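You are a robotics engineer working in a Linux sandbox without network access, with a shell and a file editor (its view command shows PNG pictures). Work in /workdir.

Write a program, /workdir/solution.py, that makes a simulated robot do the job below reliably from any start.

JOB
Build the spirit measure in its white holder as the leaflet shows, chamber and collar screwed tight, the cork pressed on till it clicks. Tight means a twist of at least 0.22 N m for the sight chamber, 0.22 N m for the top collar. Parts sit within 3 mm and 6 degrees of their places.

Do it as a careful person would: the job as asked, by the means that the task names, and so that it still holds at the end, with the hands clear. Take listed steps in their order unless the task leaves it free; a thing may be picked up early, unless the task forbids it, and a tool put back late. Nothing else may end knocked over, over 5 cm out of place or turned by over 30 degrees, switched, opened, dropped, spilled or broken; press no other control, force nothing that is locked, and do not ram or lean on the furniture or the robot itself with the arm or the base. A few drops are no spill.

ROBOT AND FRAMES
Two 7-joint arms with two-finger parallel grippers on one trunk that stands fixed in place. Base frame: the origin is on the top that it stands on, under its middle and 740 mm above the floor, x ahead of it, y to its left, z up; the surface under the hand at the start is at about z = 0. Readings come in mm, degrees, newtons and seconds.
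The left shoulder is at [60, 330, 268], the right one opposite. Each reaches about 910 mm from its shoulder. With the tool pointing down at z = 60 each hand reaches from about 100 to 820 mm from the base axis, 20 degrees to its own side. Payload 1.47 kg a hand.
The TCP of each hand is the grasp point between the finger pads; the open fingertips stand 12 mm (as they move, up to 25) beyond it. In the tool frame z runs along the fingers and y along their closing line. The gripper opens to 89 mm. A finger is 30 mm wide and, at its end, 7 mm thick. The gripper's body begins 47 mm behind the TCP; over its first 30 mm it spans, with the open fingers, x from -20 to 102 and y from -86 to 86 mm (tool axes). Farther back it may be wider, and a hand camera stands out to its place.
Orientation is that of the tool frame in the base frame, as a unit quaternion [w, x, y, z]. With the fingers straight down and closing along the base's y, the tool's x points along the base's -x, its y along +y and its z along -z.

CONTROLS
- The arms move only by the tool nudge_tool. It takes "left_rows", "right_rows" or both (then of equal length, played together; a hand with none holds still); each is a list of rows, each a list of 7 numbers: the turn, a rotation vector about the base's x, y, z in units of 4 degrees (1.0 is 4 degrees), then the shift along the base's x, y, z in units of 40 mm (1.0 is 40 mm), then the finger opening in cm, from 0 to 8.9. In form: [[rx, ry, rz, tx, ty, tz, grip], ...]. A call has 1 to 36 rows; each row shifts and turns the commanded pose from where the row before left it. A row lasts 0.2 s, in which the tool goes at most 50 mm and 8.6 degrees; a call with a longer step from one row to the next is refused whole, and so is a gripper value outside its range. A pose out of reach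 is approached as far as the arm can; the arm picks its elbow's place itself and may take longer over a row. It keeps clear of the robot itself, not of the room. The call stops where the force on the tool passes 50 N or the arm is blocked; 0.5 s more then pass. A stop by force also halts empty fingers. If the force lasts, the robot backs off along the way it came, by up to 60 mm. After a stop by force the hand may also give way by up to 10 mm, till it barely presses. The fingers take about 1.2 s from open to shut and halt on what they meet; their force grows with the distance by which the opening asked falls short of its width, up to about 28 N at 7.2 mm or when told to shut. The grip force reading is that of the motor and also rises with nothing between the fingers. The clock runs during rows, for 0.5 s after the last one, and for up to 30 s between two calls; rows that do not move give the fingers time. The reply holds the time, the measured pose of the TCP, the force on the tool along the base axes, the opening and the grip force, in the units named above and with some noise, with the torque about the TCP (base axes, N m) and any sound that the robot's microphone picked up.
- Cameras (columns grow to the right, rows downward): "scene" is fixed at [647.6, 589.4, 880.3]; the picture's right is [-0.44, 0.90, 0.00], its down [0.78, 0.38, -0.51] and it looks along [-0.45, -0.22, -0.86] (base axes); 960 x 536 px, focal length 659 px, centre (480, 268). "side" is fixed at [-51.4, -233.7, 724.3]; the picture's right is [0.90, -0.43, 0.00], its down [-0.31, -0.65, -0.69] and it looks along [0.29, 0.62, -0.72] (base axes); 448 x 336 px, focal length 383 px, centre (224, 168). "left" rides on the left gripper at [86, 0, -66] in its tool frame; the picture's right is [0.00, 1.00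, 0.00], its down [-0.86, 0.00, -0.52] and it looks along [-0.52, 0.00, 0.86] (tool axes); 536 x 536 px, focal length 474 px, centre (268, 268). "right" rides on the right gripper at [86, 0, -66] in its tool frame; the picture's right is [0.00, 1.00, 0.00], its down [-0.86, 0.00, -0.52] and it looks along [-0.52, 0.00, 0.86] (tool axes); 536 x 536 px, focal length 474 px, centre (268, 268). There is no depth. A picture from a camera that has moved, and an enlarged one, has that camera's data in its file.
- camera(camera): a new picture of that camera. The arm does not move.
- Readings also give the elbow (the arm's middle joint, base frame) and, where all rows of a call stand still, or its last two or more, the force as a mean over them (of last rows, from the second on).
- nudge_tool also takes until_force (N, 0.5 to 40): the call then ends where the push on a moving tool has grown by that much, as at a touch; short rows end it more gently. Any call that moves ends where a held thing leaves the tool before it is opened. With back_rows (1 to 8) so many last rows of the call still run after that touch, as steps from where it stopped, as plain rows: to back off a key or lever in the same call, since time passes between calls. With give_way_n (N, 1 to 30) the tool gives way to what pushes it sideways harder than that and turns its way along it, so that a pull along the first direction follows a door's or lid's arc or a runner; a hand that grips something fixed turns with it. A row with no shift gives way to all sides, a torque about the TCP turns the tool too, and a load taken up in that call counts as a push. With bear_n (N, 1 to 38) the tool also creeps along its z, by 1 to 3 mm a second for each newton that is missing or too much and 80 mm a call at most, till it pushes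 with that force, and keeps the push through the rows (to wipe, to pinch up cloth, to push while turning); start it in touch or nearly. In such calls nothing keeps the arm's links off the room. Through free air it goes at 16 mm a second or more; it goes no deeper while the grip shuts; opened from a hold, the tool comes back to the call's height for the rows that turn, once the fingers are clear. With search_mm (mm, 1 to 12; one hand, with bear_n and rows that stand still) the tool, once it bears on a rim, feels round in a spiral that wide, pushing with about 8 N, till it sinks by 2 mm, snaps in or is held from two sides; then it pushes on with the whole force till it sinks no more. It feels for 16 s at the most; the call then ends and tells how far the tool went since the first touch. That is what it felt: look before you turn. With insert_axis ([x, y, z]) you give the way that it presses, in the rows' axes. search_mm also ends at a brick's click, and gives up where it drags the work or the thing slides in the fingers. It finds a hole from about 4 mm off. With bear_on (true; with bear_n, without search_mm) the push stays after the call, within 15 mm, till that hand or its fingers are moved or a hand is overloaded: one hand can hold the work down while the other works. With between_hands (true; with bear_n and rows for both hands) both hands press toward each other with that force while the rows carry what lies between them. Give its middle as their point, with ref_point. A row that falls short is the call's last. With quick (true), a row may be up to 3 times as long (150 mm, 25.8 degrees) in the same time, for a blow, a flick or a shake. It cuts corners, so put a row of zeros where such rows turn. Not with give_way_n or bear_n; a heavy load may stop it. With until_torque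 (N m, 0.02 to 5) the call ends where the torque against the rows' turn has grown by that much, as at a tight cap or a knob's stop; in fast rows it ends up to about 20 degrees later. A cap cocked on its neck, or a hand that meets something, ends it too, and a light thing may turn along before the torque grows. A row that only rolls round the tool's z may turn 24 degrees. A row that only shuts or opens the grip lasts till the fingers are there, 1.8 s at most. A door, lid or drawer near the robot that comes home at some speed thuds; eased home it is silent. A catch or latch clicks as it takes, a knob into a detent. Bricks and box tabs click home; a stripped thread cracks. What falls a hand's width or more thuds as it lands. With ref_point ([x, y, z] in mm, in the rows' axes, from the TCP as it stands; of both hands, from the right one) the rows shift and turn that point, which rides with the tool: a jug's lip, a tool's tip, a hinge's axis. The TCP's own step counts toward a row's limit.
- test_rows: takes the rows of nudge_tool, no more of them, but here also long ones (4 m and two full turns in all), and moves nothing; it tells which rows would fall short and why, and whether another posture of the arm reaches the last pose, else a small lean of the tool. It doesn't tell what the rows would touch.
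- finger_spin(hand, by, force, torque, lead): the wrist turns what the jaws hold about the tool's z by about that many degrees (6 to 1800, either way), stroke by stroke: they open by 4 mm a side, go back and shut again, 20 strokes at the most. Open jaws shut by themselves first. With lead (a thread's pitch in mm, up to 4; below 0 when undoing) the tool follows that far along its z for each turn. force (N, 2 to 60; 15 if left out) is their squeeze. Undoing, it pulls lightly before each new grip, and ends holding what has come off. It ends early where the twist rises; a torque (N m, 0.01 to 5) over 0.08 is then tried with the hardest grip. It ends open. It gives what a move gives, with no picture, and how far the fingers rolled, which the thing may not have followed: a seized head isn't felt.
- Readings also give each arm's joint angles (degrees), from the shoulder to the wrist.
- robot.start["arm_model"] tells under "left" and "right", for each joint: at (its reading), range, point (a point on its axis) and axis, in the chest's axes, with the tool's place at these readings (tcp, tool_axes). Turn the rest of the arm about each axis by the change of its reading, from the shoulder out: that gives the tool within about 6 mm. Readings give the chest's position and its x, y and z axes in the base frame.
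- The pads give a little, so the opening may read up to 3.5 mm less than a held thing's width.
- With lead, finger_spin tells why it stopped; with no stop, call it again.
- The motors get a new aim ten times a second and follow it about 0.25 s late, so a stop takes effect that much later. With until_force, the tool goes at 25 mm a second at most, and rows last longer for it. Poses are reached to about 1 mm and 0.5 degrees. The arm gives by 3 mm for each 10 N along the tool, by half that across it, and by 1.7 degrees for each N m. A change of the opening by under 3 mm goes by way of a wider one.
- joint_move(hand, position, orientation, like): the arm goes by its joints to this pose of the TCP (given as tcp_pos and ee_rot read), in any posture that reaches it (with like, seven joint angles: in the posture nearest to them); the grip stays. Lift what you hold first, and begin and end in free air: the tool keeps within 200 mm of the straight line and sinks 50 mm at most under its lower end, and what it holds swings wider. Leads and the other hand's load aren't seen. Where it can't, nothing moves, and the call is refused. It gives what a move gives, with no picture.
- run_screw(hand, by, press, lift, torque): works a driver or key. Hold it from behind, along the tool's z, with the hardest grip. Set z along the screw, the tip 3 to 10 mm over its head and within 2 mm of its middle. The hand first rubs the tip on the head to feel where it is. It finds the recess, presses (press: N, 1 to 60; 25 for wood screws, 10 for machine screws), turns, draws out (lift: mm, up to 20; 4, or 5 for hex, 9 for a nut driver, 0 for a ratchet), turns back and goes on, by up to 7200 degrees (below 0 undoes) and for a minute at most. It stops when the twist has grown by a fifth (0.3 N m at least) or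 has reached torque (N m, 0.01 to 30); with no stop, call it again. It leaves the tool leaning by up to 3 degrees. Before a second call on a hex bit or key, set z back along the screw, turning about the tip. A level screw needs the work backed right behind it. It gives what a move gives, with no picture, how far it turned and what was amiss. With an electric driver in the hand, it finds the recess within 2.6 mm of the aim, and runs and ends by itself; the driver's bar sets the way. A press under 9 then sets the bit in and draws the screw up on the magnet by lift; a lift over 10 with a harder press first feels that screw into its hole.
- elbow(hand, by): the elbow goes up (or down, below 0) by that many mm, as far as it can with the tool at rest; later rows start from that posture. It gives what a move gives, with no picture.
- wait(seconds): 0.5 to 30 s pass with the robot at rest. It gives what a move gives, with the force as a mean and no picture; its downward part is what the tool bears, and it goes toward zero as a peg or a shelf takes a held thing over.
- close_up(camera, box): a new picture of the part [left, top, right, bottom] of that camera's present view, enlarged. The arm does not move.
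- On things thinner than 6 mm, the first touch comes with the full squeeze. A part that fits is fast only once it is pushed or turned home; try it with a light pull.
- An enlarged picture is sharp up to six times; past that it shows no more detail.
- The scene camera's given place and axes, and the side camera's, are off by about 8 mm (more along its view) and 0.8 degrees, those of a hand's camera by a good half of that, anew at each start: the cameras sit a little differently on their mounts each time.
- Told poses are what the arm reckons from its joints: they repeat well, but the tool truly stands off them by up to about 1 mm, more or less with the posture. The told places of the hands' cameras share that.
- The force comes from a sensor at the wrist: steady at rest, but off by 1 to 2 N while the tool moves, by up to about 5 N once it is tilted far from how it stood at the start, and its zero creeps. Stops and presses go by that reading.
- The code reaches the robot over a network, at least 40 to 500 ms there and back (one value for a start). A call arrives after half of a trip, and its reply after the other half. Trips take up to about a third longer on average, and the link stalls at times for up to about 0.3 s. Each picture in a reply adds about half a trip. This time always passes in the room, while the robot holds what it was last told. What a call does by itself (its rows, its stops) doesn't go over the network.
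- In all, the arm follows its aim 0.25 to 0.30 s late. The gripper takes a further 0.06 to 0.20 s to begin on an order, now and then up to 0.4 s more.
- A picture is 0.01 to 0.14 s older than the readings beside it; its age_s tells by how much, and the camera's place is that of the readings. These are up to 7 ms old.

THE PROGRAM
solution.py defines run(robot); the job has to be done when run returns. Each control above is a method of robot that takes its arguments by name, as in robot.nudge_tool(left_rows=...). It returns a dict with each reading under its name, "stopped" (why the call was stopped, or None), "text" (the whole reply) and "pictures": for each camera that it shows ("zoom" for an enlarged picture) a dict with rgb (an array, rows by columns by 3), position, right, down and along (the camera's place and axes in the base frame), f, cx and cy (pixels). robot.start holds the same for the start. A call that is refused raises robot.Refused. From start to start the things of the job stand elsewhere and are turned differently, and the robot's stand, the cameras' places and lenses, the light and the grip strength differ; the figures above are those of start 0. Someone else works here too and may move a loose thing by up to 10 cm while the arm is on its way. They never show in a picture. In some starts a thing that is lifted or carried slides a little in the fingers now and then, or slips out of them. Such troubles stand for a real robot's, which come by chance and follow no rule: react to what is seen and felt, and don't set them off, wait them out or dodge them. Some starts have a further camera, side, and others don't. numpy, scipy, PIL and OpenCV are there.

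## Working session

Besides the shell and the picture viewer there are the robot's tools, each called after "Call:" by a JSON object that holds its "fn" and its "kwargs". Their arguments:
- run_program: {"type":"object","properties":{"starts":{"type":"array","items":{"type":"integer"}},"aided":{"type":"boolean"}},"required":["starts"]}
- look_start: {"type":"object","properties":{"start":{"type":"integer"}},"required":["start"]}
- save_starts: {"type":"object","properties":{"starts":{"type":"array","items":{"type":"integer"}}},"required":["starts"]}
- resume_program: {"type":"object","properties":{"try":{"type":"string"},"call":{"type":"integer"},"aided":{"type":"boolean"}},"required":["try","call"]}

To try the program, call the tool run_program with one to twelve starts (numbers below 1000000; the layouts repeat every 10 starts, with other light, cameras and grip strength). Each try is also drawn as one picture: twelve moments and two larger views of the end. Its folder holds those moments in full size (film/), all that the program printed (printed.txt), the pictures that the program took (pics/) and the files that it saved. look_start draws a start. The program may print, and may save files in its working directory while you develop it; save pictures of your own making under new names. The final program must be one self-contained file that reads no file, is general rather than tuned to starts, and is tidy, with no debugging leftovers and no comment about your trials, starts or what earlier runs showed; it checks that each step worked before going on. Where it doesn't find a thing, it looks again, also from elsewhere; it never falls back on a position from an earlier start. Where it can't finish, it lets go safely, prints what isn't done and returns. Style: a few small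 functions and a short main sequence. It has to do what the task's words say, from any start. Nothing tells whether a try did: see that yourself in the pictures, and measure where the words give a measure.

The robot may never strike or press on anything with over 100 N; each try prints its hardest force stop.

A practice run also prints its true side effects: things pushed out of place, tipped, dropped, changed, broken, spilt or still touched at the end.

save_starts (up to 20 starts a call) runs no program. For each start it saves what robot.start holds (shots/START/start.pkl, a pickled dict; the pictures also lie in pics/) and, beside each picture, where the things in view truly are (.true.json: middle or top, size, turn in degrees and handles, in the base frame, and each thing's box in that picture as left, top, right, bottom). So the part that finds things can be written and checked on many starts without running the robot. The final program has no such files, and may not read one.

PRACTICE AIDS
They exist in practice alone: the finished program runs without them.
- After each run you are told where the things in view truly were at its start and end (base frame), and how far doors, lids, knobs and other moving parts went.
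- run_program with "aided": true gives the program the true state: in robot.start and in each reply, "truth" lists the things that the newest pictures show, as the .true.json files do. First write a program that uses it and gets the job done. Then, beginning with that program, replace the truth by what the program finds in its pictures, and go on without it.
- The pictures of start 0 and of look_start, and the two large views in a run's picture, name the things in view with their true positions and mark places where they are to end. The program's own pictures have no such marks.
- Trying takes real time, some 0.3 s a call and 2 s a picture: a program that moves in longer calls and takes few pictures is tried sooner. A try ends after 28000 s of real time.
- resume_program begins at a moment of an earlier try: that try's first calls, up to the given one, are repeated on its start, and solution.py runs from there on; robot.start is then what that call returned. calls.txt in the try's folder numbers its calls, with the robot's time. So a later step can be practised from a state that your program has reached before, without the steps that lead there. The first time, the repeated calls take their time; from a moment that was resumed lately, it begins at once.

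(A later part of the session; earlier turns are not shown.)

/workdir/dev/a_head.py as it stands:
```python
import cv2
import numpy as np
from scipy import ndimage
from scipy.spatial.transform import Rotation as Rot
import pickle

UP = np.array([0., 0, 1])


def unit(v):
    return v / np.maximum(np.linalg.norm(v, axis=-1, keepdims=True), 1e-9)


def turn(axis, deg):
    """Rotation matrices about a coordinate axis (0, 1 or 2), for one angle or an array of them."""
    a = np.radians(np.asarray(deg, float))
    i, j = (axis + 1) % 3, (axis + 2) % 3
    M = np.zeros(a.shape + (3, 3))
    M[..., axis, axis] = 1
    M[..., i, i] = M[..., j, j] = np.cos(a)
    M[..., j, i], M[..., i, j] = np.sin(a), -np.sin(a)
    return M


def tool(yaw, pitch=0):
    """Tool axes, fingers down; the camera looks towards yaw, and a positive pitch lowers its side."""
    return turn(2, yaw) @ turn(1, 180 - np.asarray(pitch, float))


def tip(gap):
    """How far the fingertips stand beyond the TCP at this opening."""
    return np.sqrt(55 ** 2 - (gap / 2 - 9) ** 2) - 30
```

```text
truly, at the start (base frame, mm): valve body middle [115.0, 614.0, 30.0], turned 0.0 degrees; valve spring middle [96.0, 419.0, 13.0], turned 78.0 degrees; plunger middle [141.0, 491.0, 25.0], turned -172.0 degrees; chamber seal middle [225.0, 653.0, 21.0], turned 8.0 degrees; chamber seal middle [236.0, 574.0, 21.0], turned 8.0 degrees; size ring middle [437.0, 436.0, 6.0], turned 60.0 degrees; sight chamber middle [248.0, 317.0, 34.0], turned -178.0 degrees; top collar middle [181.0, 345.0, 27.0], turned 107.0 degrees; bottle cork middle [395.0, 325.0, 13.0], turned -6.0 degrees; shaker leaflet middle [559.0, -130.0, 133.0], turned -90.0 degrees; small shaker middle [250.0, -103.0, 68.0], turned -90.0 degrees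; linen organiser middle [152.0, 960.0, 18.0], turned -180.0 degrees; drying board middle [270.0, 619.0, 16.0], turned -82.0 degrees; shaker mat middle [255.0, 85.0, 3.0], turned -90.0 degrees; divider middle [380.0, 795.0, 34.0], turned 180.0 degrees; neck seal middle [335.0, -252.0, 9.0], turned 0.0 degrees
truly, at the end (base frame, mm): valve body middle [115.0, 614.0, 30.0], turned 0.0 degrees; valve spring middle [96.0, 419.0, 13.0], turned 78.0 degrees; plunger middle [141.0, 491.0, 25.0], turned -172.0 degrees; chamber seal middle [225.0, 653.0, 21.0], turned 8.0 degrees; chamber seal middle [236.0, 574.0, 21.0], turned 8.0 degrees; size ring middle [437.0, 436.0, 6.0], turned 60.0 degrees; sight chamber middle [248.0, 317.0, 34.0], turned -178.0 degrees; top collar middle [181.0, 345.0, 27.0], turned 107.0 degrees; bottle cork middle [395.0, 325.0, 13.0], turned -6.0 degrees; grip block middle [335.0, -330.0, 61.0], turned -90.0 degrees; mixing ball middle [335.0, -408.0, 26.0], turned 0.0 degrees; small shaker middle [250.0, -103.0, 68.0], turned -90.0 degrees; shaker mat middle [255.0, 85.0, 3.0], turned -90.0 degrees; shaker tray middle [285.0, -330.0, 7.0], turned -90.0 degrees
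  2.6 joint_move {} p=[ 489.7 -308.1  383.1] lean=1.7 yaw=-90 gap=88.7 g=0.0 F=[-0.4  0.   0. ] T=[ 0.01 -0.06  0.  ] q=[ -1.  -8.   4. 101.  -1.  88. -86.] like [ -2.  -8.   5. 100.  -1.  88. -87.]  
  4.4 joint_move {} p=[ 330.1 -519.4  400.3] lean=0.2 yaw=180 gap=88.7 g=0.0 F=[ 0.  -0.2  0.5] T=[ 0.02 -0.01 -0.01] q=[-33. -26.  -2. 114.  -1.  93. -34.] like [-35. -27.  -0. 114.  -0.  93. -35.]  
  REFUSED joint_move [-78.37467056106051, -49.494444496674845, -0.2341490293054338, 97.14098528125848, -0.8761616245749825, 104.35834149615295, 1.0] it found no way there; nothing moved
  7.0 joint_move {} p=[105.2 679.3 372.6] lean=5.2 yaw=-93 gap=88.7 g=0.0 F=[ 0.  -0.1 -0.1] T=[0.01 0.01 0.  ] q=[-56. -21. -22. 112.  -6.  93.  11.] like [-56. -21. -21. 112.  -5.  93.  11.]  
  9.3 joint_move {} p=[112.3 637.1 390.8] lean=14.1 yaw=174 gap=88.7 g=0.1 F=[0.3 0.1 0.2] T=[-0.01  0.05 -0.01] q=[-28. -27. -40. 107. -10. 107. -71.] like [-27. -27. -41. 107. -10. 107. -70.]  
  11.7 joint_move {} p=[110.4 614.8 380.8] lean=27.8 yaw=80 gap=88.7 g=0.1 F=[-0.1 -0.1  0.1] T=[0. 0. 0.] q=[   3.  -34.  -60.  102.  -16.  121. -150.] like [   3.  -33.  -60.  102.  -15.  121. -151.]  
  13.6 joint_move {} p=[275.5 523.6 381.4] lean=27.9 yaw=42 gap=88.7 g=0.0 F=[0.1 0.1 0. ] T=[-0.02  0.01  0.01] q=[  41.  -34.  -60.  102.  -15.  121. -151.] like [  41.  -33.  -60.  102.  -15.  121. -151.]  
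  15.3 joint_move {} p=[349.5 328.7 380.6] lean=27.8 yaw=-0 gap=88.7 g=0.0 F=[-0.5 -0.3  0.2] T=[ 0.02 -0.08 -0.02] q=[  82.  -33.  -59.  102.  -15.  120. -152.] like [  83.  -33.  -60.  102.  -15.  121. -151.]  
  17.1 joint_move {} p=[274.6 136.  381.1] lean=28.0 yaw=-42 gap=88.7 g=0.0 F=[-0.2 -0.1  0.3] T=[-0.01 -0.04 -0.02] q=[ 123.  -32.  -59.  102.  -14.  120. -152.] like [ 125.  -33.  -60.  102.  -15.  121. -151.]  
  19.5 joint_move {} p=[179.3 103.6 390. ] lean=15.6 yaw=24 gap=88.7 g=0.0 F=[-0.5  0.1 -0.1] T=[-0.02 -0.06  0.01] q=[100. -49. -29. 125.  -6.  96. -78.] like [102. -50. -30. 125.  -8.  97. -76.]  
  21.8 joint_move {} p=[103.7  83.2 381.2] lean=27.9 yaw=100 gap=88.7 g=0.0 F=[-0.2  0.3  0.1] T=[-0.03 -0.01  0.  ] q=[ 79. -69.   0. 148.   1.  73.  -0.] like [ 81. -69.  -1. 148.  -1.  73.   1.]

start 9: the program ran to its end; ended at 25 s after 16 calls; force stops 0; side effects: none; picture: runs/018_start9/film.png
truly, at the start (base frame, mm): valve body middle [158.0, 483.0, 30.0], turned 83.0 degrees; valve spring middle [340.0, 266.0, 13.0], turned -83.0 degrees; plunger middle [374.0, 675.0, 25.0], turned 167.0 degrees; chamber seal middle [262.0, 585.0, 21.0], turned 13.0 degrees; chamber seal middle [281.0, 507.0, 21.0], turned 13.0 degrees; size ring middle [322.0, 204.0, 6.0], turned 96.0 degrees; sight chamber middle [434.0, 415.0, 34.0], turned 73.0 degrees; top collar middle [233.0, 225.0, 27.0], turned 135.0 degrees; bottle cork middle [428.0, 323.0, 13.0], turned 81.0 degrees; shaker mat middle [255.0, 35.0, 3.0], turned -90.0 degrees; small shaker middle [250.0, -153.0, 68.0], turned -90.0 degrees; shaker leaflet middle [559.0, -180.0, 133.0], turned -90.0 degrees; linen organiser middle [152.0, 910.0, 18.0], turned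 -180.0 degrees; measure leaflet middle [589.0, 321.0, 133.0], turned -94.0 degrees; divider middle [380.0, 745.0, 34.0], turned 180.0 degrees
truly, at the end (base frame, mm): valve body middle [158.0, 483.0, 30.0], turned 83.0 degrees; valve spring middle [340.0, 266.0, 13.0], turned -83.0 degrees; plunger middle [374.0, 675.0, 25.0], turned 167.0 degrees; chamber seal middle [262.0, 585.0, 21.0], turned 13.0 degrees; chamber seal middle [281.0, 507.0, 21.0], turned 13.0 degrees; size ring middle [322.0, 204.0, 6.0], turned 96.0 degrees; sight chamber middle [434.0, 415.0, 34.0], turned 73.0 degrees; top collar middle [233.0, 225.0, 27.0], turned 135.0 degrees; bottle cork middle [428.0, 323.0, 13.0], turned 81.0 degrees; grip block middle [335.0, -380.0, 61.0], turned -90.0 degrees; mixing ball middle [335.0, -458.0, 26.0], turned 0.0 degrees; shaker mat middle [255.0, 35.0, 3.0], turned -90.0 degrees; shaker tray middle [285.0, -380.0, 7.0], turned -90.0 degrees; small shaker middle [250.0, -153.0, 68.0], turned -90.0 degrees; neck seal middle [335.0, -302.0, 9.0], turned 0.0 degrees
  2.6 joint_move {} p=[ 482.4 -270.6  365.6] lean=1.1 yaw=-90 gap=88.8 g=0.0 F=[0.  0.1 0.1] T=[-0.03  0.01  0.01] q=[  8. -10.   1. 105.  -1.  85. -82.] like [  6. -10.   2. 105.  -0.  85. -82.]  
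  4.5 joint_move {} p=[ 329.4 -519.3  400.4] lean=0.2 yaw=180 gap=88.8 g=0.0 F=[-0.3  0.   0. ] T=[-0.02 -0.03  0.  ] q=[-33. -27.  -2. 114.  -1.  93. -34.] like [-35. -27.  -0. 114.  -0.  93. -35.]  
  REFUSED joint_move [-78.34608790143898, -49.464740091383746, -0.2550568114604777, 97.088178711993, -0.8978855685064221, 104.38135393000874, 1.0] it found no way there; nothing moved
  7.4 joint_move {} p=[102.8 677.8 386.5] lean=4.9 yaw=-93 gap=88.8 g=0.0 F=[-0.1  0.2 -0.2] T=[-0.03 -0.02  0.  ] q=[-56. -21. -22. 109.  -6.  95.  11.] like [-57. -21. -21. 109.  -5.  95.  11.]  
  9.9 joint_move {} p=[110.3 636.  398.4] lean=14.1 yaw=175 gap=88.8 g=0.1 F=[ 0.3  0.2 -0.2] T=[-0.05  0.03 -0.01] q=[-27. -27. -40. 106. -10. 108. -70.] like [-27. -27. -40. 106. -10. 108. -70.]  
  12.5 joint_move {} p=[110.6 614.3 380.7] lean=28.0 yaw=80 gap=88.8 g=0.0 F=[ 0.4  0.2 -0.9] T=[-0.09  0.05 -0.01] q=[   3.  -34.  -60.  102.  -15.  121. -151.] like [   3.  -33.  -60.  102.  -15.  121. -151.]  
  14.6 joint_move {} p=[275.2 523.1 381.3] lean=28.0 yaw=42 gap=88.8 g=0.0 F=[ 0.5  0.1 -1.6] T=[-0.1   0.14  0.01] q=[  41.  -33.  -60.  102.  -15.  121. -151.] like [  41.  -33.  -60.  102.  -15.  121. -151.]  
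  16.8 joint_move {} p=[349.8 329.1 381.2] lean=28.2 yaw=-0 gap=88.8 g=0.0 F=[ 0.9 -0.4 -1.6] T=[ 0.04  0.22 -0.01] q=[  82.  -32.  -60.  102.  -15.  121. -152.] like [  83.  -33.  -60.  102.  -15.  121. -151.]  
  19.0 joint_move {} p=[275.  136.  381.1] lean=28.1 yaw=-42 gap=88.8 g=0.1 F=[ 0.5 -0.8 -0.6] T=[ 0.13  0.13 -0.01] q=[ 124.  -32.  -60.  102.  -14.  121. -152.] like [ 125.  -33.  -60.  102.  -15.  121. -151.]  
  21.8 joint_move {} p=[179.9 104.  390.1] lean=15.4 yaw=24 gap=88.8 g=0.0 F=[ 0.5 -0.1 -1.2] T=[-0.02  0.11 -0.01] q=[100. -49. -29. 125.  -6.  96. -78.] like [102. -50. -30. 125.  -8.  97. -76.]  
  24.2 joint_move {} p=[103.6  83.4 380.8] lean=28.1 yaw=100 gap=88.8 g=0.0 F=[ 0.6  0.4 -0.5] T=[-0.1   0.05 -0.03] q=[ 79. -69.   0. 148.   1.  73.  -1.] like [ 81. -69.  -1. 148.  -1.  73.   1.]
```

```bash
cd /workdir; ls; ls src tools an runs; wc -l src/*; cat src/a_head.py src/b_shapes.py
```

```text
an
dev
pics
runs
shots
solution.py
src
start0
tools
an:
core0.py
h1.py
h2.py
h3.py
h4.py
h5.py
noise.py

runs:
002_start1
003_start1
004_start1
005_start9
006_start1
007_start1
008_start1
009_start1
010_start1
011_start1
012_start1
013_start1
014_start1
015_start1
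016_start1
017_start1
018_start0
018_start1
018_start2
018_start3
018_start4
018_start5
018_start6
018_start7
018_start8
018_start9

src:
a_head.py
b_shapes.py
c_arm.py
d_room.py
e_hand.py
f_eye.py
x_phys.py
y1.py
y2.py

tools:
logm.py
mont.py
pr.sh
   53 src/a_head.py
   98 src/b_shapes.py
   92 src/c_arm.py
   24 src/d_room.py
  116 src/e_hand.py
  133 src/f_eye.py
  106 src/x_phys.py
   33 src/y1.py
    9 src/y2.py
  664 total
"""Builds the spirit measure in its holder with the left arm and its hand camera. Lengths in mm, angles in degrees."""
from itertools import product

import cv2
import numpy as np
from scipy import ndimage
from scipy.spatial import cKDTree
from scipy.spatial.transform import Rotation as Rot

UP = np.array([0., 0, 1])
norm = np.linalg.norm


class Trouble(Exception):
    """A step did not go as it should."""


def unit(v):
    return v / np.maximum(norm(v, axis=-1, keepdims=True), 1e-9)


def turn(axis, deg):
    """Rotation matrices about a coordinate axis (0, 1 or 2), for one angle or an array of them."""
    a = np.radians(np.asarray(deg, float))
    i, j = (axis + 1) % 3, (axis + 2) % 3
    M = np.zeros(a.shape + (3, 3))
    M[..., axis, axis] = 1
    M[..., i, i] = M[..., j, j] = np.cos(a)
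    M[..., j, i], M[..., i, j] = np.sin(a), -np.sin(a)
    return M


def spin(vector):
    return Rot.from_rotvec(vector, degrees=True).as_matrix()


def heading(v):
    return np.degrees(np.arctan2(v[1], v[0]))


def lean(R):
    """The angle between a frame's z and the vertical."""
    return np.degrees(np.arccos(np.clip(R[..., 2, 2], -1, 1)))


def grid(*axes):
    return np.stack(np.meshgrid(*axes, indexing='ij'), -1).reshape(-1, len(axes)).astype(float)


def short(have, want):
    """A cost that grows from 0 to 1 as a margin shrinks from what is wanted to nothing."""
    return np.maximum(0, 1 - have / want) ** 2


# ---------------------------------------------------------------- the things of the job

class Shape:
    """A solid made of an outline of (radius, height) turned about z, and of boxes between two corners."""

    def __init__(self, outline=(), boxes=(), bands=(), clear=False):
        self.outline, self.boxes, self.clear = np.reshape(outline, (-1, 2)), np.sort(np.reshape(boxes, (-1, 2, 3)), 1), clear
        self.circles = np.vstack([self.outline, np.reshape(bands, (-1, 2))])
        self.section = np.zeros((300, 100), np.uint8)
        if len(outline):
            cv2.fillPoly(self.section, [np.round((self.outline + [0, 2]) * 4).astype(np.int32)], 1)
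            self.section = cv2.erode(self.section, np.ones((3, 3)))
        self.rims = self.edges(np.array([300., 0, 0]), 2)[0]
        P = grid(*(np.arange(a + .6, b, 2.1) for a, b in zip(self.rims.min(0), self.rims.max(0))))
        self.cloud = P[self.inside(P)]
        self.middle, self.height = self.cloud.mean(0), self.rims[:, 2].max()
        self.size = 2 * norm(self.rims - self.middle, axis=1).max()

    def inside(self, P):
        r, z = np.minimum(np.hypot(P[..., 0], P[..., 1]) * 4 + .5, 99), np.clip(P[..., 2] * 4 + 8.5, 0, 299)
        hit = self.section[z.astype(int), r.astype(int)] > 0
        for low, high in self.boxes:
            hit |= np.all((P > low + .2) & (P < high - .2), -1)
        return hit

    def edges(self, eye, pace):
        """Points on the rims, creases and side contours as seen from eye, and the edges' directions there."""
        P, T, lines = [], [], []
        for r, z in self.circles[self.circles[:, 0] > 0]:
            ring = turn(2, np.linspace(0, 360, int(6.3 * r / pace) + 3, endpoint=False))
            P.append(r * ring[..., 0] + z * UP)
            T.append(ring[..., 1])
        for (r, z), (r2, z2) in zip(self.outline[:-1], self.outline[1:]):
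            if z2 - z > 2.5 and r > 0:
                aside = np.degrees(np.arccos(np.clip((r + (r2 - r) / (z2 - z) * (eye[2] - z)) / norm(eye[:2]), -1, 1)))
                lines += [(r * u + z * UP, r2 * u + z2 * UP) for u in turn(2, heading(eye) + aside * np.array([1, -1]))[..., 0]]
        for box, axis, i, j in product(self.boxes, range(3), (0, 1), (0, 1)):
            lines.append([box[np.roll([k, i, j], axis), [0, 1, 2]] for k in (0, 1)])
        for a, b in lines:
            n = int(norm(b - a) / pace) + 1
            P.append(a + (np.arange(n)[:, None] + .5) / n * (b - a))
            T.append(np.tile(unit(b - a), (n, 1)))
        return np.vstack(P), np.vstack(T)


class Thing:
    """A shape at a pose. A part is gripped between the heights in hold, and ends with its foot at the height seat."""

    def __init__(self, name, shape, colour=None, width=0., hold=(0, 0), squeeze=8., seat=0., R=np.eye(3), p=None):
        self.name, self.shape, self.colour, self.R, self.p = name, shape, colour, R, p
        self.width, self.hold, self.squeeze, self.seat, self.squash = width, hold, squeeze, seat, np.ones(3)

    def world(self, P):
        return P * self.squash @ self.R.T + self.p

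    def local(self, P):
        return (P - self.p) @ self.R / self.squash

    @property
    def middle(self):
        return self.world(self.shape.middle)


def washer(outer, inner, height, bevel):
    return Shape([(inner + bevel, 0), (outer - .4, 0), (outer, .4), (outer, height - .4), (outer - .4, height),
                  (inner + bevel, height), (inner, height - bevel), (inner, bevel)])


def make_holder():
    half = [[(5.1, 13, 6), (29.8, 33.8, 18.9)], [(-29.8, 13, 6), (-5.1, 33.8, 18.9)],
            [(13.1, 5.1, 6), (29.8, 13, 18.9)], [(-11.5, 49.5, 0), (11.5, 71.7, 3.2)]]
    whole = [[(-39.5, -49.5, 0), (39.5, 49.5, 6)], [(-29.8, -13, 6), (-13.1, 13, 18.9)]]
    return Thing('holder', Shape(boxes=np.vstack([whole, half, np.multiply(half, [1, -1, 1])])), 'white')


def make_parts():
    """The parts in the leaflet's order."""
    body = Shape([(0, 0), (11, 0), (12, 1), (12, 14), (10.8, 14), (10.8, 27), (19, 30), (19, 40), (14.4, 40), (14.4, 58.4),
                  (12.8, 60), (9.8, 60), (8.6, 58.8), (8.6, 45), (0, 45)],
                 [[(-3.2, -38.8, 0), (3.2, 38.8, 7.2)], [(0, -3.2, 0), (31.8, 3.2, 7.2)]])
    spring = Shape([(5.7, 0), (7.5, 0), (7.5, 26), (5.7, 26)])
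    plunger = Shape([(0, 0), (3, 0), (4, 1.2), (4, 20), (9, 20), (9, 31.2), (2.9, 33), (2.9, 48.5), (1.8, 50), (0, 50)])
    chamber = Shape([(15.1, 0), (19.1, 0), (19.1, 50), (14.4, 50), (14.4, 66.4), (12.8, 68), (10.5, 68), (10.5, 46), (15.1, 46)],
                    bands=[(19.2, 2), (19.2, 3.6), (19.2, 45), (19.2, 46.6)], clear=True)
    collar = Shape([(15.5, 0), (20, 0), (20, 19), (19, 20), (7, 20), (7, 52), (5.5, 54), (0, 54), (0, 16), (15.5, 16)])
    cork = Shape([(7.5, 0), (13, 0), (10.85, 26), (7.5, 26)])
    seal = washer(19.6, 15.05, 6, .8)
    return [Thing('valve body', body, 'grey', 28.8, (40, 60), 8, 6),
            Thing('spring', spring, 'grey', 15.5, (15, 26), 4, 51),
            Thing('plunger', plunger, 'white', 18, (20, 31), 4, 57),
            Thing('lower seal', seal, 'red', 39.2, (-7.3, 6), 1.4, 46),
            Thing('sight chamber', chamber, 'grey', 38.2, (28, 50), 8, 52),
            Thing('upper seal', seal, 'red', 39.2, (-7.3, 6), 1.4, 102),
            Thing('top collar', collar, 'black', 40, (1.5, 19), 8, 108),
            Thing('size ring', washer(22, 7.6, 11, 1), 'blue', 44, (0, 11), 6, 128),
            Thing('cork', cork, 'brown', 25.3, (1.5, 26), 8, 139)]
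```

```bash
cd /workdir; cat src/c_arm.py src/d_room.py src/e_hand.py src/f_eye.py
```

```text
# ---------------------------------------------------------------- the arm

def tool(yaw, pitch=0):
    """Tool axes, fingers down; the camera looks towards yaw, and a positive pitch lowers its side."""
    return turn(2, yaw) @ turn(1, 180 - np.asarray(pitch, float))


def tip(gap):
    """How far the fingertips stand beyond the TCP at this opening."""
    return np.sqrt(55 ** 2 - (gap / 2 - 9) ** 2) - 30


def retreat(R):
    """The way out of a grasp: up, and back along a leaning tool."""
    return unit(UP - R[:, 2])


def gripper(gap):
    """Spheres (x, y, z, radius) in the tool frame that cover the gripper at this opening."""
    y, z = gap / 2, tip(gap)
    half = [(x, y + 3.5, z - d, 3.5) for x in (-11.5, -4, 4, 11.5) for d in (3.5, 11, 20, 34)]
    half += [(0, y + 6, z - 15, 7.5), (0, y + 6, z - 28, 7.5), (0, y + 11, z - 46, 13), (0, 42 + .39 * gap, -46 - .25 * gap, 13),
             (0, 24, -75, 30), (0, 15, -110, 37), (-42, 6, -90, 17), (-42, 6, -112, 17)]
    middle = [(87, 0, -80, 20), (55, 0, -105, 12), (0, 0, -150, 45), (0, 0, -200, 45), (0, 0, -247, 48)]
    return np.vstack([half, np.multiply(half, [1, -1, 1, 1]), middle])


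class Arm:
    """Kinematics of one arm, from the model that the robot gives."""

    def __init__(self, start, side):
        model = start['arm_model'][side]
        self.range = np.array(model['range'])
        R, t, points, axes = np.eye(3), np.array(start['chest position'], float), [], []
        for p, a, at in zip(np.array(model['point']), unit(np.array(model['axis'])), model['at']):
            points.append(R @ p + t)
            axes.append(R @ a)
            R, t = R @ spin(-a * at), t + R @ (p - spin(-a * at) @ p)
        self.shoulder, self.upper, self.fore = points[1], points[3] - points[1], points[5] - points[3]
        self.hand, self.axes = R @ model['tcp'] + t - points[5], np.round(R @ np.array(model['tool_axes']).T)
        self.sign = np.round(np.sum(axes, axis=1))

    def frames(self, q):
        """Shoulder axis, elbow, wrist, TCP and tool axes for joint angles q."""
        Rs = [np.eye(3)]
        for i in range(7):
            Rs.append(Rs[-1] @ turn(2 - i % 2, q[..., i] * self.sign[i]))
        elbow = self.shoulder + Rs[3] @ self.upper
        wrist = elbow + Rs[4] @ self.fore
        return Rs[1][..., 1], elbow, wrist, wrist + Rs[6] @ self.hand, Rs[7] @ self.axes

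    def postures(self, p, R):
        """Joint angles that give this tool pose with the wrist unflipped, for each step of the last joint."""
        def slant(v):
            return np.degrees(np.arctan2(v[..., 0], v[..., 2]))
        q7, found = np.arange(-171., 172, 2), []
        R6 = R @ self.axes.T @ turn(2, -q7)
        d = p - R6 @ self.hand - self.shoulder
        a, b, span, d = norm(self.upper), norm(self.fore), norm(d, axis=1), unit(d)
        with np.errstate(invalid='ignore', divide='ignore'):
            q4 = np.degrees(np.arccos((span ** 2 - a * a - b * b) / (2 * a * b))) + slant(self.upper) - slant(self.fore)
            bend = q4 - slant(self.upper + turn(1, q4) @ self.fore)
            along = np.sum(d * R6[..., 1], 1, keepdims=True)
            across = unit(R6[..., 1] - along * d)
            c = -along / np.tan(np.radians(bend))[:, None] / np.sqrt(1 - along ** 2)
            for side, k in product((1, -1), (1, -1)):
                e = c * across + side * np.sqrt(1 - c * c) * np.cross(d, across)
                R4 = np.stack([e, np.cross(d, e), d], -1) @ turn(1, bend)
                S, W = R4 @ turn(1, -q4), R4.transpose(0, 2, 1) @ R6
                q123 = np.degrees([np.arctan2(k * S[:, 1, 2], k * S[:, 0, 2]), k * np.arccos(S[:, 2, 2]),
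                                   np.arctan2(k * S[:, 2, 1], -k * S[:, 2, 0])])
                q56 = np.degrees([np.arctan2(-W[:, 0, 1], W[:, 1, 1]), np.arctan2(-W[:, 2, 0], W[:, 2, 2])])
                found.append(np.vstack([q123, q4, q56, q7]).T * self.sign)
            q = np.vstack(found)
            return q[np.all((q > self.range[:, 0]) & (q < self.range[:, 1]), 1) & np.all(np.abs(q[:, [2, 4]]) < 100, 1)]

    def own_gap(self, q):
        """Room to spare between the hand and the arm's own column and shoulder."""
        side, _, wrist, p, R = self.frames(q)
        spots = np.array([[0, 0, 0], [0, 55, -60], [0, -55, -60], [86, 0, -66], [0, 0, -110], [0, 0, -170], [0, 0, -247]])
        P = np.concatenate([p[:, None] + spots @ R.transpose(0, 2, 1), wrist[:, None]], 1) - self.shoulder
        column = norm(P * [1, 1, 0] + np.maximum(P, 0) * UP, axis=2)
        bulge = norm(P + 80 * side[:, None], axis=2) + 10
        return (np.minimum(column, bulge) - [100, 80, 80, 98, 130, 130, 130, 145]).min(1)

    def strain(self, q):
        """How awkward postures are: near a joint's end or the arm's own body, or with the elbow low or far aside."""
        room = np.minimum(q - self.range[:, 0], self.range[:, 1] - q)
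        return (4 * short(room, np.array([25, 25, 25, 15, 20, 20, 25])).sum(1) + 4 * short(self.own_gap(q), 30)
                + short(self.frames(q)[1][:, 2] - 420, 100) + (q[:, [2, 4]] ** 2).sum(1) / 70 ** 2)


class Room:
    """What the arm must keep clear of: the known things, the robot's mast, and whatever is not free table."""

    CORNER, CELL, CELLS = np.array([-200., -300]), 4., (230, 330)

    def __init__(self):
        self.things, self.inland, self.cache = [], np.full(self.CELLS, -50.), (None, None)

    def at(self, chart, P):
        """Reads a chart of the table at the places P."""
        return ndimage.map_coordinates(chart, np.moveaxis((P[..., :2] - self.CORNER) / self.CELL, -1, 0), order=1, mode='nearest')

    def gap(self, P, skip=None, table=True):
        """About how far the points P are from anything but the thing to skip."""
        z = P[..., 2]
        gap = np.maximum((z - 1.4 * self.at(self.inland, P)) / 1.72, z - 275)
        gap = np.minimum(gap, np.maximum(norm(P[..., :2], axis=-1) - np.where(z < 130, 85, 35), z - 900))
        clouds = [thing.world(thing.shape.cloud) for thing in self.things if thing is not skip and thing.p is not None]
        if clouds:
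            tree = cKDTree(np.vstack(clouds), balanced_tree=False)
            gap = np.minimum(gap, tree.query(P, eps=.1, distance_upper_bound=110)[0] - 1.5)
        return np.minimum(gap, z) if table else gap


class Hand:
    """One arm's moves. While the hand holds a part, that part's pose follows the tool."""

    def __init__(self, robot, side, room):
        self.robot, self.side, self.room, self.arm = robot, side, room, Arm(robot.start, side)
        self.held, self.grip, self.barred = None, 89., []
        self.note(robot.start)
        self.aim = self.p, self.R

    def stands(self, p, R):
        if self.held:
            self.held.p, self.held.R = p + R @ self.R.T @ (self.held.p - self.p), R @ self.R.T @ self.held.R
        self.p, self.R = p, R

    def note(self, reply):
        def reading(name):
            return np.array(reply[f'{self.side}_{name}'], float)
        self.stands(reading('tcp_pos'), Rot.from_quat(np.roll(reading('ee_rot'), -1)).as_matrix())
        self.q, self.gap = reading('joint angles'), float(reading('finger_gap'))
        self.force, self.torque = reading('contact_force'), reading('ft_torque')
        return reply

    def call(self, control, **args):
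        return self.note(getattr(self.robot, control)(**args))

    def rows(self, p, R, pace):
        shift, roll = p - self.aim[0], Rot.from_matrix(R @ self.aim[1].T).as_rotvec(degrees=True)
        n = int(np.clip(np.ceil(max(norm(shift) / pace, norm(roll) / 6)), 1, 36))
        return {self.side + '_rows': [[*(roll / n / 4).tolist(), *(shift / n / 40).tolist(), self.grip / 10]] * n}

    def glide(self, p, R=None, pace=25., **options):
        """Moves in a straight line by pace mm a row; tells whether it got there without a stop."""
        R = self.aim[1] if R is None else R
        reply = self.call('nudge_tool', **self.rows(p, R, pace), **options)
        arrived = not reply['stopped'] and norm(self.p - p) < 4
        self.aim = (p, R) if arrived and not options.get('bear_n') else (self.p, self.R)
        return arrived

    def reaches(self, p, R):
        return 'short' not in self.robot.test_rows(**self.rows(p, R, 25))['text']

    def jaws(self, opening):
        if opening != self.grip:
            self.grip = float(np.clip(opening, 0, 89))
            self.glide(self.aim[0])

    def spare(self, q):
        """The least distance from the room of the forearm, the gripper and what it holds, for each posture."""
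        _, elbow, wrist, p, R = self.arm.frames(q)
        S = gripper(self.gap)
        if self.held:
            rims = self.held.shape.rims
            S = np.vstack([S, np.pad((self.held.world(rims[::len(rims) // 60 + 1]) - self.p) @ self.R, ((0, 0), (0, 1)))])
        links = np.stack([wrist, (2 * wrist + elbow) / 3, (wrist + 2 * elbow) / 3, elbow], 1)
        P = np.concatenate([p[:, None] + S[:, :3] @ R.transpose(0, 2, 1), links], 1)
        gaps = self.room.gap(P, self.held) - np.r_[S[:, 3], 70, 55, 60, 70]
        return np.minimum(gaps.min(1), self.arm.own_gap(q) + 25)

    def raised(self, q, by):
        p, R = self.arm.frames(q)[3:]
        high = self.arm.postures(p + by * retreat(R), R)
        return high[np.argmin(self.arm.strain(high) + np.abs(high - q).sum(1) / 30)] if by and len(high) else q

    def route(self, goal):
        """Postures to pass on the way to goal, no higher than the room demands."""
        for a, b in sorted(product((0, 40, 90, 150, 230), repeat=2), key=sum):
            stops = self.raised(self.q, a), self.raised(goal, b), goal
            if self.spare(np.linspace(*stops[:2], 40)).min() > 14:
                return [stop for stop, go in zip(stops, (a, True, b)) if go]
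        raise Trouble('no clear way for the arm')

    def travel(self, goal, p, R):
        """Goes by the joints to the tool pose p, R in the posture goal."""
        for stop in self.route(goal):
            legs = int(np.max(np.abs(stop - self.q) / [50, 40, 50, 40, 50, 50, 120])) + 1
            for q in np.linspace(self.q, stop, legs + 1)[1:]:
                pose = (p, R) if np.allclose(q, goal) else self.arm.frames(q)[3:]
                try:
                    reply = self.call('joint_move', hand=self.side, position=pose[0].tolist(), like=q.tolist(),
                                      orientation=np.roll(Rot.from_matrix(pose[1]).as_quat(), 1).tolist())
                except self.robot.Refused as why:
                    raise Trouble(f'the arm would not go: {why}')
                self.aim = (self.p, self.R) if reply['stopped'] else pose
                if reply['stopped']:
                    raise Trouble(f"the arm was stopped: {reply['stopped']}")

    def rank(self, poses, costs, rise=0., gap=None, target=None):
        """Sorts tool poses, to be entered from rise mm away, by cost, room and ease; gives (index, posture to enter from)."""
        S, ranked = gripper(gap or self.gap), []
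        P = np.array([[p + k * rise * retreat(R) + S[:, :3] @ R.T for k in (0, .12, .3, .6, 1)] for p, R in poses])
        room = (self.room.gap(P, target, table=False) - S[:, 3]).min((1, 2))
        room = np.minimum(room, (P[..., 2] - S[:, 3] + 10 * (S[:, 3] < 8)).min((1, 2)))
        for i in np.flatnonzero(room > 1):
            p, R = poses[i]
            low, high = self.arm.postures(p, R), self.arm.postures(p + rise * retreat(R), R)
            low, high = (q[self.arm.own_gap(q) > 0] for q in (low, high))
            if len(low) and len(high):
                cost = (self.arm.strain(low) + np.abs(high[:, None] - low).sum(2) / 80).min(1)
                cost += self.arm.strain(high) + np.abs(high - self.q).sum(1) / 400 + costs[i] + 8 * short(room[i], 14)
                ranked.append((cost.min(), i, high[cost.argmin()]))
        return [entry[1:] for entry in sorted(ranked, key=lambda entry: entry[0])]

    def go(self, poses, costs=None, rise=0., gap=None, target=None):
        """Travels to rise mm above the best of these tool poses that the arm can enter; gives its index."""
        costs = np.zeros(len(poses)) if costs is None else costs
        for i, q in self.rank(poses, costs, rise, gap, target)[:8]:
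            p, R = poses[i]
            try:
                self.travel(q, p + rise * retreat(R), R)
            except Trouble:
                continue
            if not rise or self.reaches(p, R):
                return i
        raise Trouble('the arm cannot get there')


# ---------------------------------------------------------------- the hand camera

CAMERA_AT = np.array([85.8, 0, -65.8])
CAMERA_AXES = np.array([[0, 1, 0], [-.8566, 0, -.516], [-.516, 0, .8566]]).T


def sample(image, U):
    """Reads an image at the pixels U (rows by columns by 2)."""
    return cv2.remap(image, U.astype(np.float32), None, cv2.INTER_LINEAR, borderMode=cv2.BORDER_REPLICATE)


def unhidden(P, eye, solids):
    """Which points can be seen from eye past these solids."""
    rays = P[:, None] + unit(eye - P)[:, None] * np.r_[.5:8:.5, 8:100:1.5][:, None]
    seen = np.ones(len(P), bool)
    for solid in solids:
        near = seen & (norm(np.cross(solid.middle - P, unit(eye - P)), axis=1) < solid.shape.size / 2)
        if not solid.shape.clear:
            seen[near] = ~solid.shape.inside(solid.local(rays[near])).any(1)
    return seen


class View:
    """A picture of the hand camera. Its mount is that camera's shift and turn from the told place."""

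    def __init__(self, picture, hand, mount):
        self.rgb, self.f, self.centre = picture['rgb'], picture['f'], np.array([picture['cx'], picture['cy']]) - .5
        self.axes = Rot.from_matrix(np.transpose([picture['right'], picture['down'], picture['along']])).as_matrix()
        self.at, self.mount = np.array(picture['position'], float), mount
        R = Rot.from_matrix(self.axes @ CAMERA_AXES.T).as_matrix()
        hand.stands(self.at - R @ CAMERA_AT, R)
        y, z = hand.gap / 2, tip(hand.gap)
        finger = [[(-15, y, z - 39), (15, y + 7.5, z)], [(-9, y + 3, z - 62), (9, y + 16, z - 12)]]
        self.fingers = [Thing('finger', Shape(boxes=np.multiply(finger, [1, k, 1])), R=hand.R, p=hand.p) for k in (1, -1)]
        self.shades = cv2.GaussianBlur(np.log(self.rgb.astype(np.float32) + 25), (0, 0), 1.1)
        self.slopes = [cv2.Sobel(self.shades, -1, *order, scale=1 / 8) for order in ((1, 0), (0, 1))]

    @property
    def eye(self):
        return self.at + self.axes @ self.mount[:3]

    def project(self, P, change=np.zeros(6)):
        v = ((P - self.at) @ self.axes - self.mount[:3] - change[:3]) @ spin(self.mount[3:] + change[3:])
        return v[..., :2] / np.maximum(v[..., 2:], 1) * self.f + self.centre

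    def shows(self, U):
        return np.all((U > 2) & (U < np.array(self.rgb.shape[1::-1]) - 3), -1)

    def outline(self, things, others, pace):
        """The edge points of things that should show here, and the edges' normals in the picture."""
        edges = [thing.shape.edges(thing.local(self.eye), pace) for thing in things]
        P = np.vstack([thing.world(points) for thing, (points, _) in zip(things, edges)])
        T = np.vstack([tangents @ thing.R.T for thing, (_, tangents) in zip(things, edges)])
        U = self.project(P)
        along = self.project(P + T) - U
        keep = self.shows(U) & (norm(along, axis=1) > .3 * np.median(norm(along, axis=1)))
        keep[keep] = unhidden(P[keep], self.eye, [*things, *others, *self.fingers])
        return P[keep], unit(along[keep])[:, ::-1] * [1, -1]

    def crossings(self, U, N, reach):
        """Offsets and strengths of the clearest picture edges met along the normals N within reach pixels of U."""
        steps = np.arange(-reach, reach + .1, .5)
        gx, gy = (sample(slope, U[:, None] + steps[:, None] * N[:, None]) for slope in self.slopes)
        nx, ny = N.T[..., None, None]
        e = np.maximum(((gx * nx + gy * ny) ** 2 - 2 * (gy * nx - gx * ny) ** 2).sum(2), 0) + 1e-9
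        peaks = (e == ndimage.maximum_filter1d(e, 5)) * e / (e + .012 ** 2) * np.sqrt(e / ndimage.maximum_filter1d(e, 17))
        best = np.argsort(-peaks, 1)[:, :7]
        return steps[best], np.take_along_axis(peaks, best, 1)


def settle(J, offsets, strengths, spread, now, tries):
    """The change of parameters that lays most model points on picture edges, and how well each point then lies."""
    prior = 1 / np.maximum(spread, 1e-4) ** 2
    steps = np.random.default_rng(0).normal(size=(tries, len(spread))) * spread * (np.arange(tries) > 0)[:, None]
    for blur in np.geomspace(max(np.abs(offsets).max() / 6, 2.5), 1.3, 14):
        pull = strengths * np.exp(-.5 * ((offsets - (steps @ J.T)[..., None]) / blur) ** 2)
        weight = 1 / (pull.sum(2) + .15) / 9
        H = (J.T * (pull.sum(2) * weight)[:, None]) @ J + np.diag(prior)
        steps = np.linalg.solve(H, (((pull * offsets).sum(2) * weight) @ J - prior * now)[..., None])[..., 0]
    lie = pull.max(2)
    best = np.argmax(lie.mean(1) - .004 * ((steps + now) ** 2 * prior).sum(1))
    return steps[best], lie[best]


def fit(things, views, spread, others=(), axes=np.eye(3), loose=np.zeros(6)):
    """Shifts and turns things as one till their edges lie on those in the views; gives the share that was matched.

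    spread says how far they may be off along and about the given axes, loose the same of the camera's mount.
    """
    def moved(P, x):
        return (P - pivot) @ (axes @ spin(x[3:6]) @ axes.T).T + pivot + axes @ x[:3]
    spread, total, lie = np.r_[spread, loose], np.zeros(12), [0]
    for reach, tries in ((50, 40), (14, 1), (6, 1)):
        pivot, rows = things[0].world(np.mean(things[0].hold) * UP), []
        for view in views:
            P, N = view.outline(things, others, max(.7, max(thing.shape.size for thing in things) / 60))
            if len(P) > 20:
                U = view.project(P)
                J = np.transpose([np.sum((view.project(moved(P, x), x[6:]) - U) * N, 1) * 100 for x in np.eye(12) / 100])
                rows.append((J, *view.crossings(U, N, min(reach, 6 + int(2.5 * norm(J * spread, axis=1).max())))))
        if not rows:
            return 0.
        x, lie = settle(*map(np.vstack, zip(*rows)), spread, total, tries)
        total += x
        views[0].mount += x[6:]
        for thing in things:
            thing.p, thing.R = moved(thing.p, x), axes @ spin(x[3:6]) @ axes.T @ thing.R
    return float(np.mean(lie))


class Eye:
    """Takes the hand camera's pictures."""

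    def __init__(self, hand):
        self.hand, self.mount = hand, np.zeros(6)
        self.lens = hand.robot.start['pictures'][hand.side]

    def wide(self):
        return View(self.hand.robot.camera(camera=self.hand.side)['pictures'][self.hand.side], self.hand, self.mount)

    def close(self, P, size):
        """A picture enlarged on what lies within size mm around P."""
        v = (P - self.hand.p - self.hand.R @ CAMERA_AT) @ self.hand.R @ CAMERA_AXES - self.mount[:3]
        half = np.clip(self.lens['f'] * size / 2 / v[2], 45, self.lens['cx'])
        middle = np.clip(self.lens['cx'] + self.lens['f'] * v[:2] / v[2], half, 2 * self.lens['cx'] - half)
        reply = self.hand.robot.close_up(camera=self.hand.side, box=np.r_[middle - half, middle + half].astype(int).tolist())
        return View(reply['pictures']['zoom'], self.hand, self.mount)

    def facing(self, P, R, distance):
        """The tool pose with axes R that has P straight ahead of the camera."""
        return P - R @ (CAMERA_AT + distance * CAMERA_AXES[:, 2]), R
```

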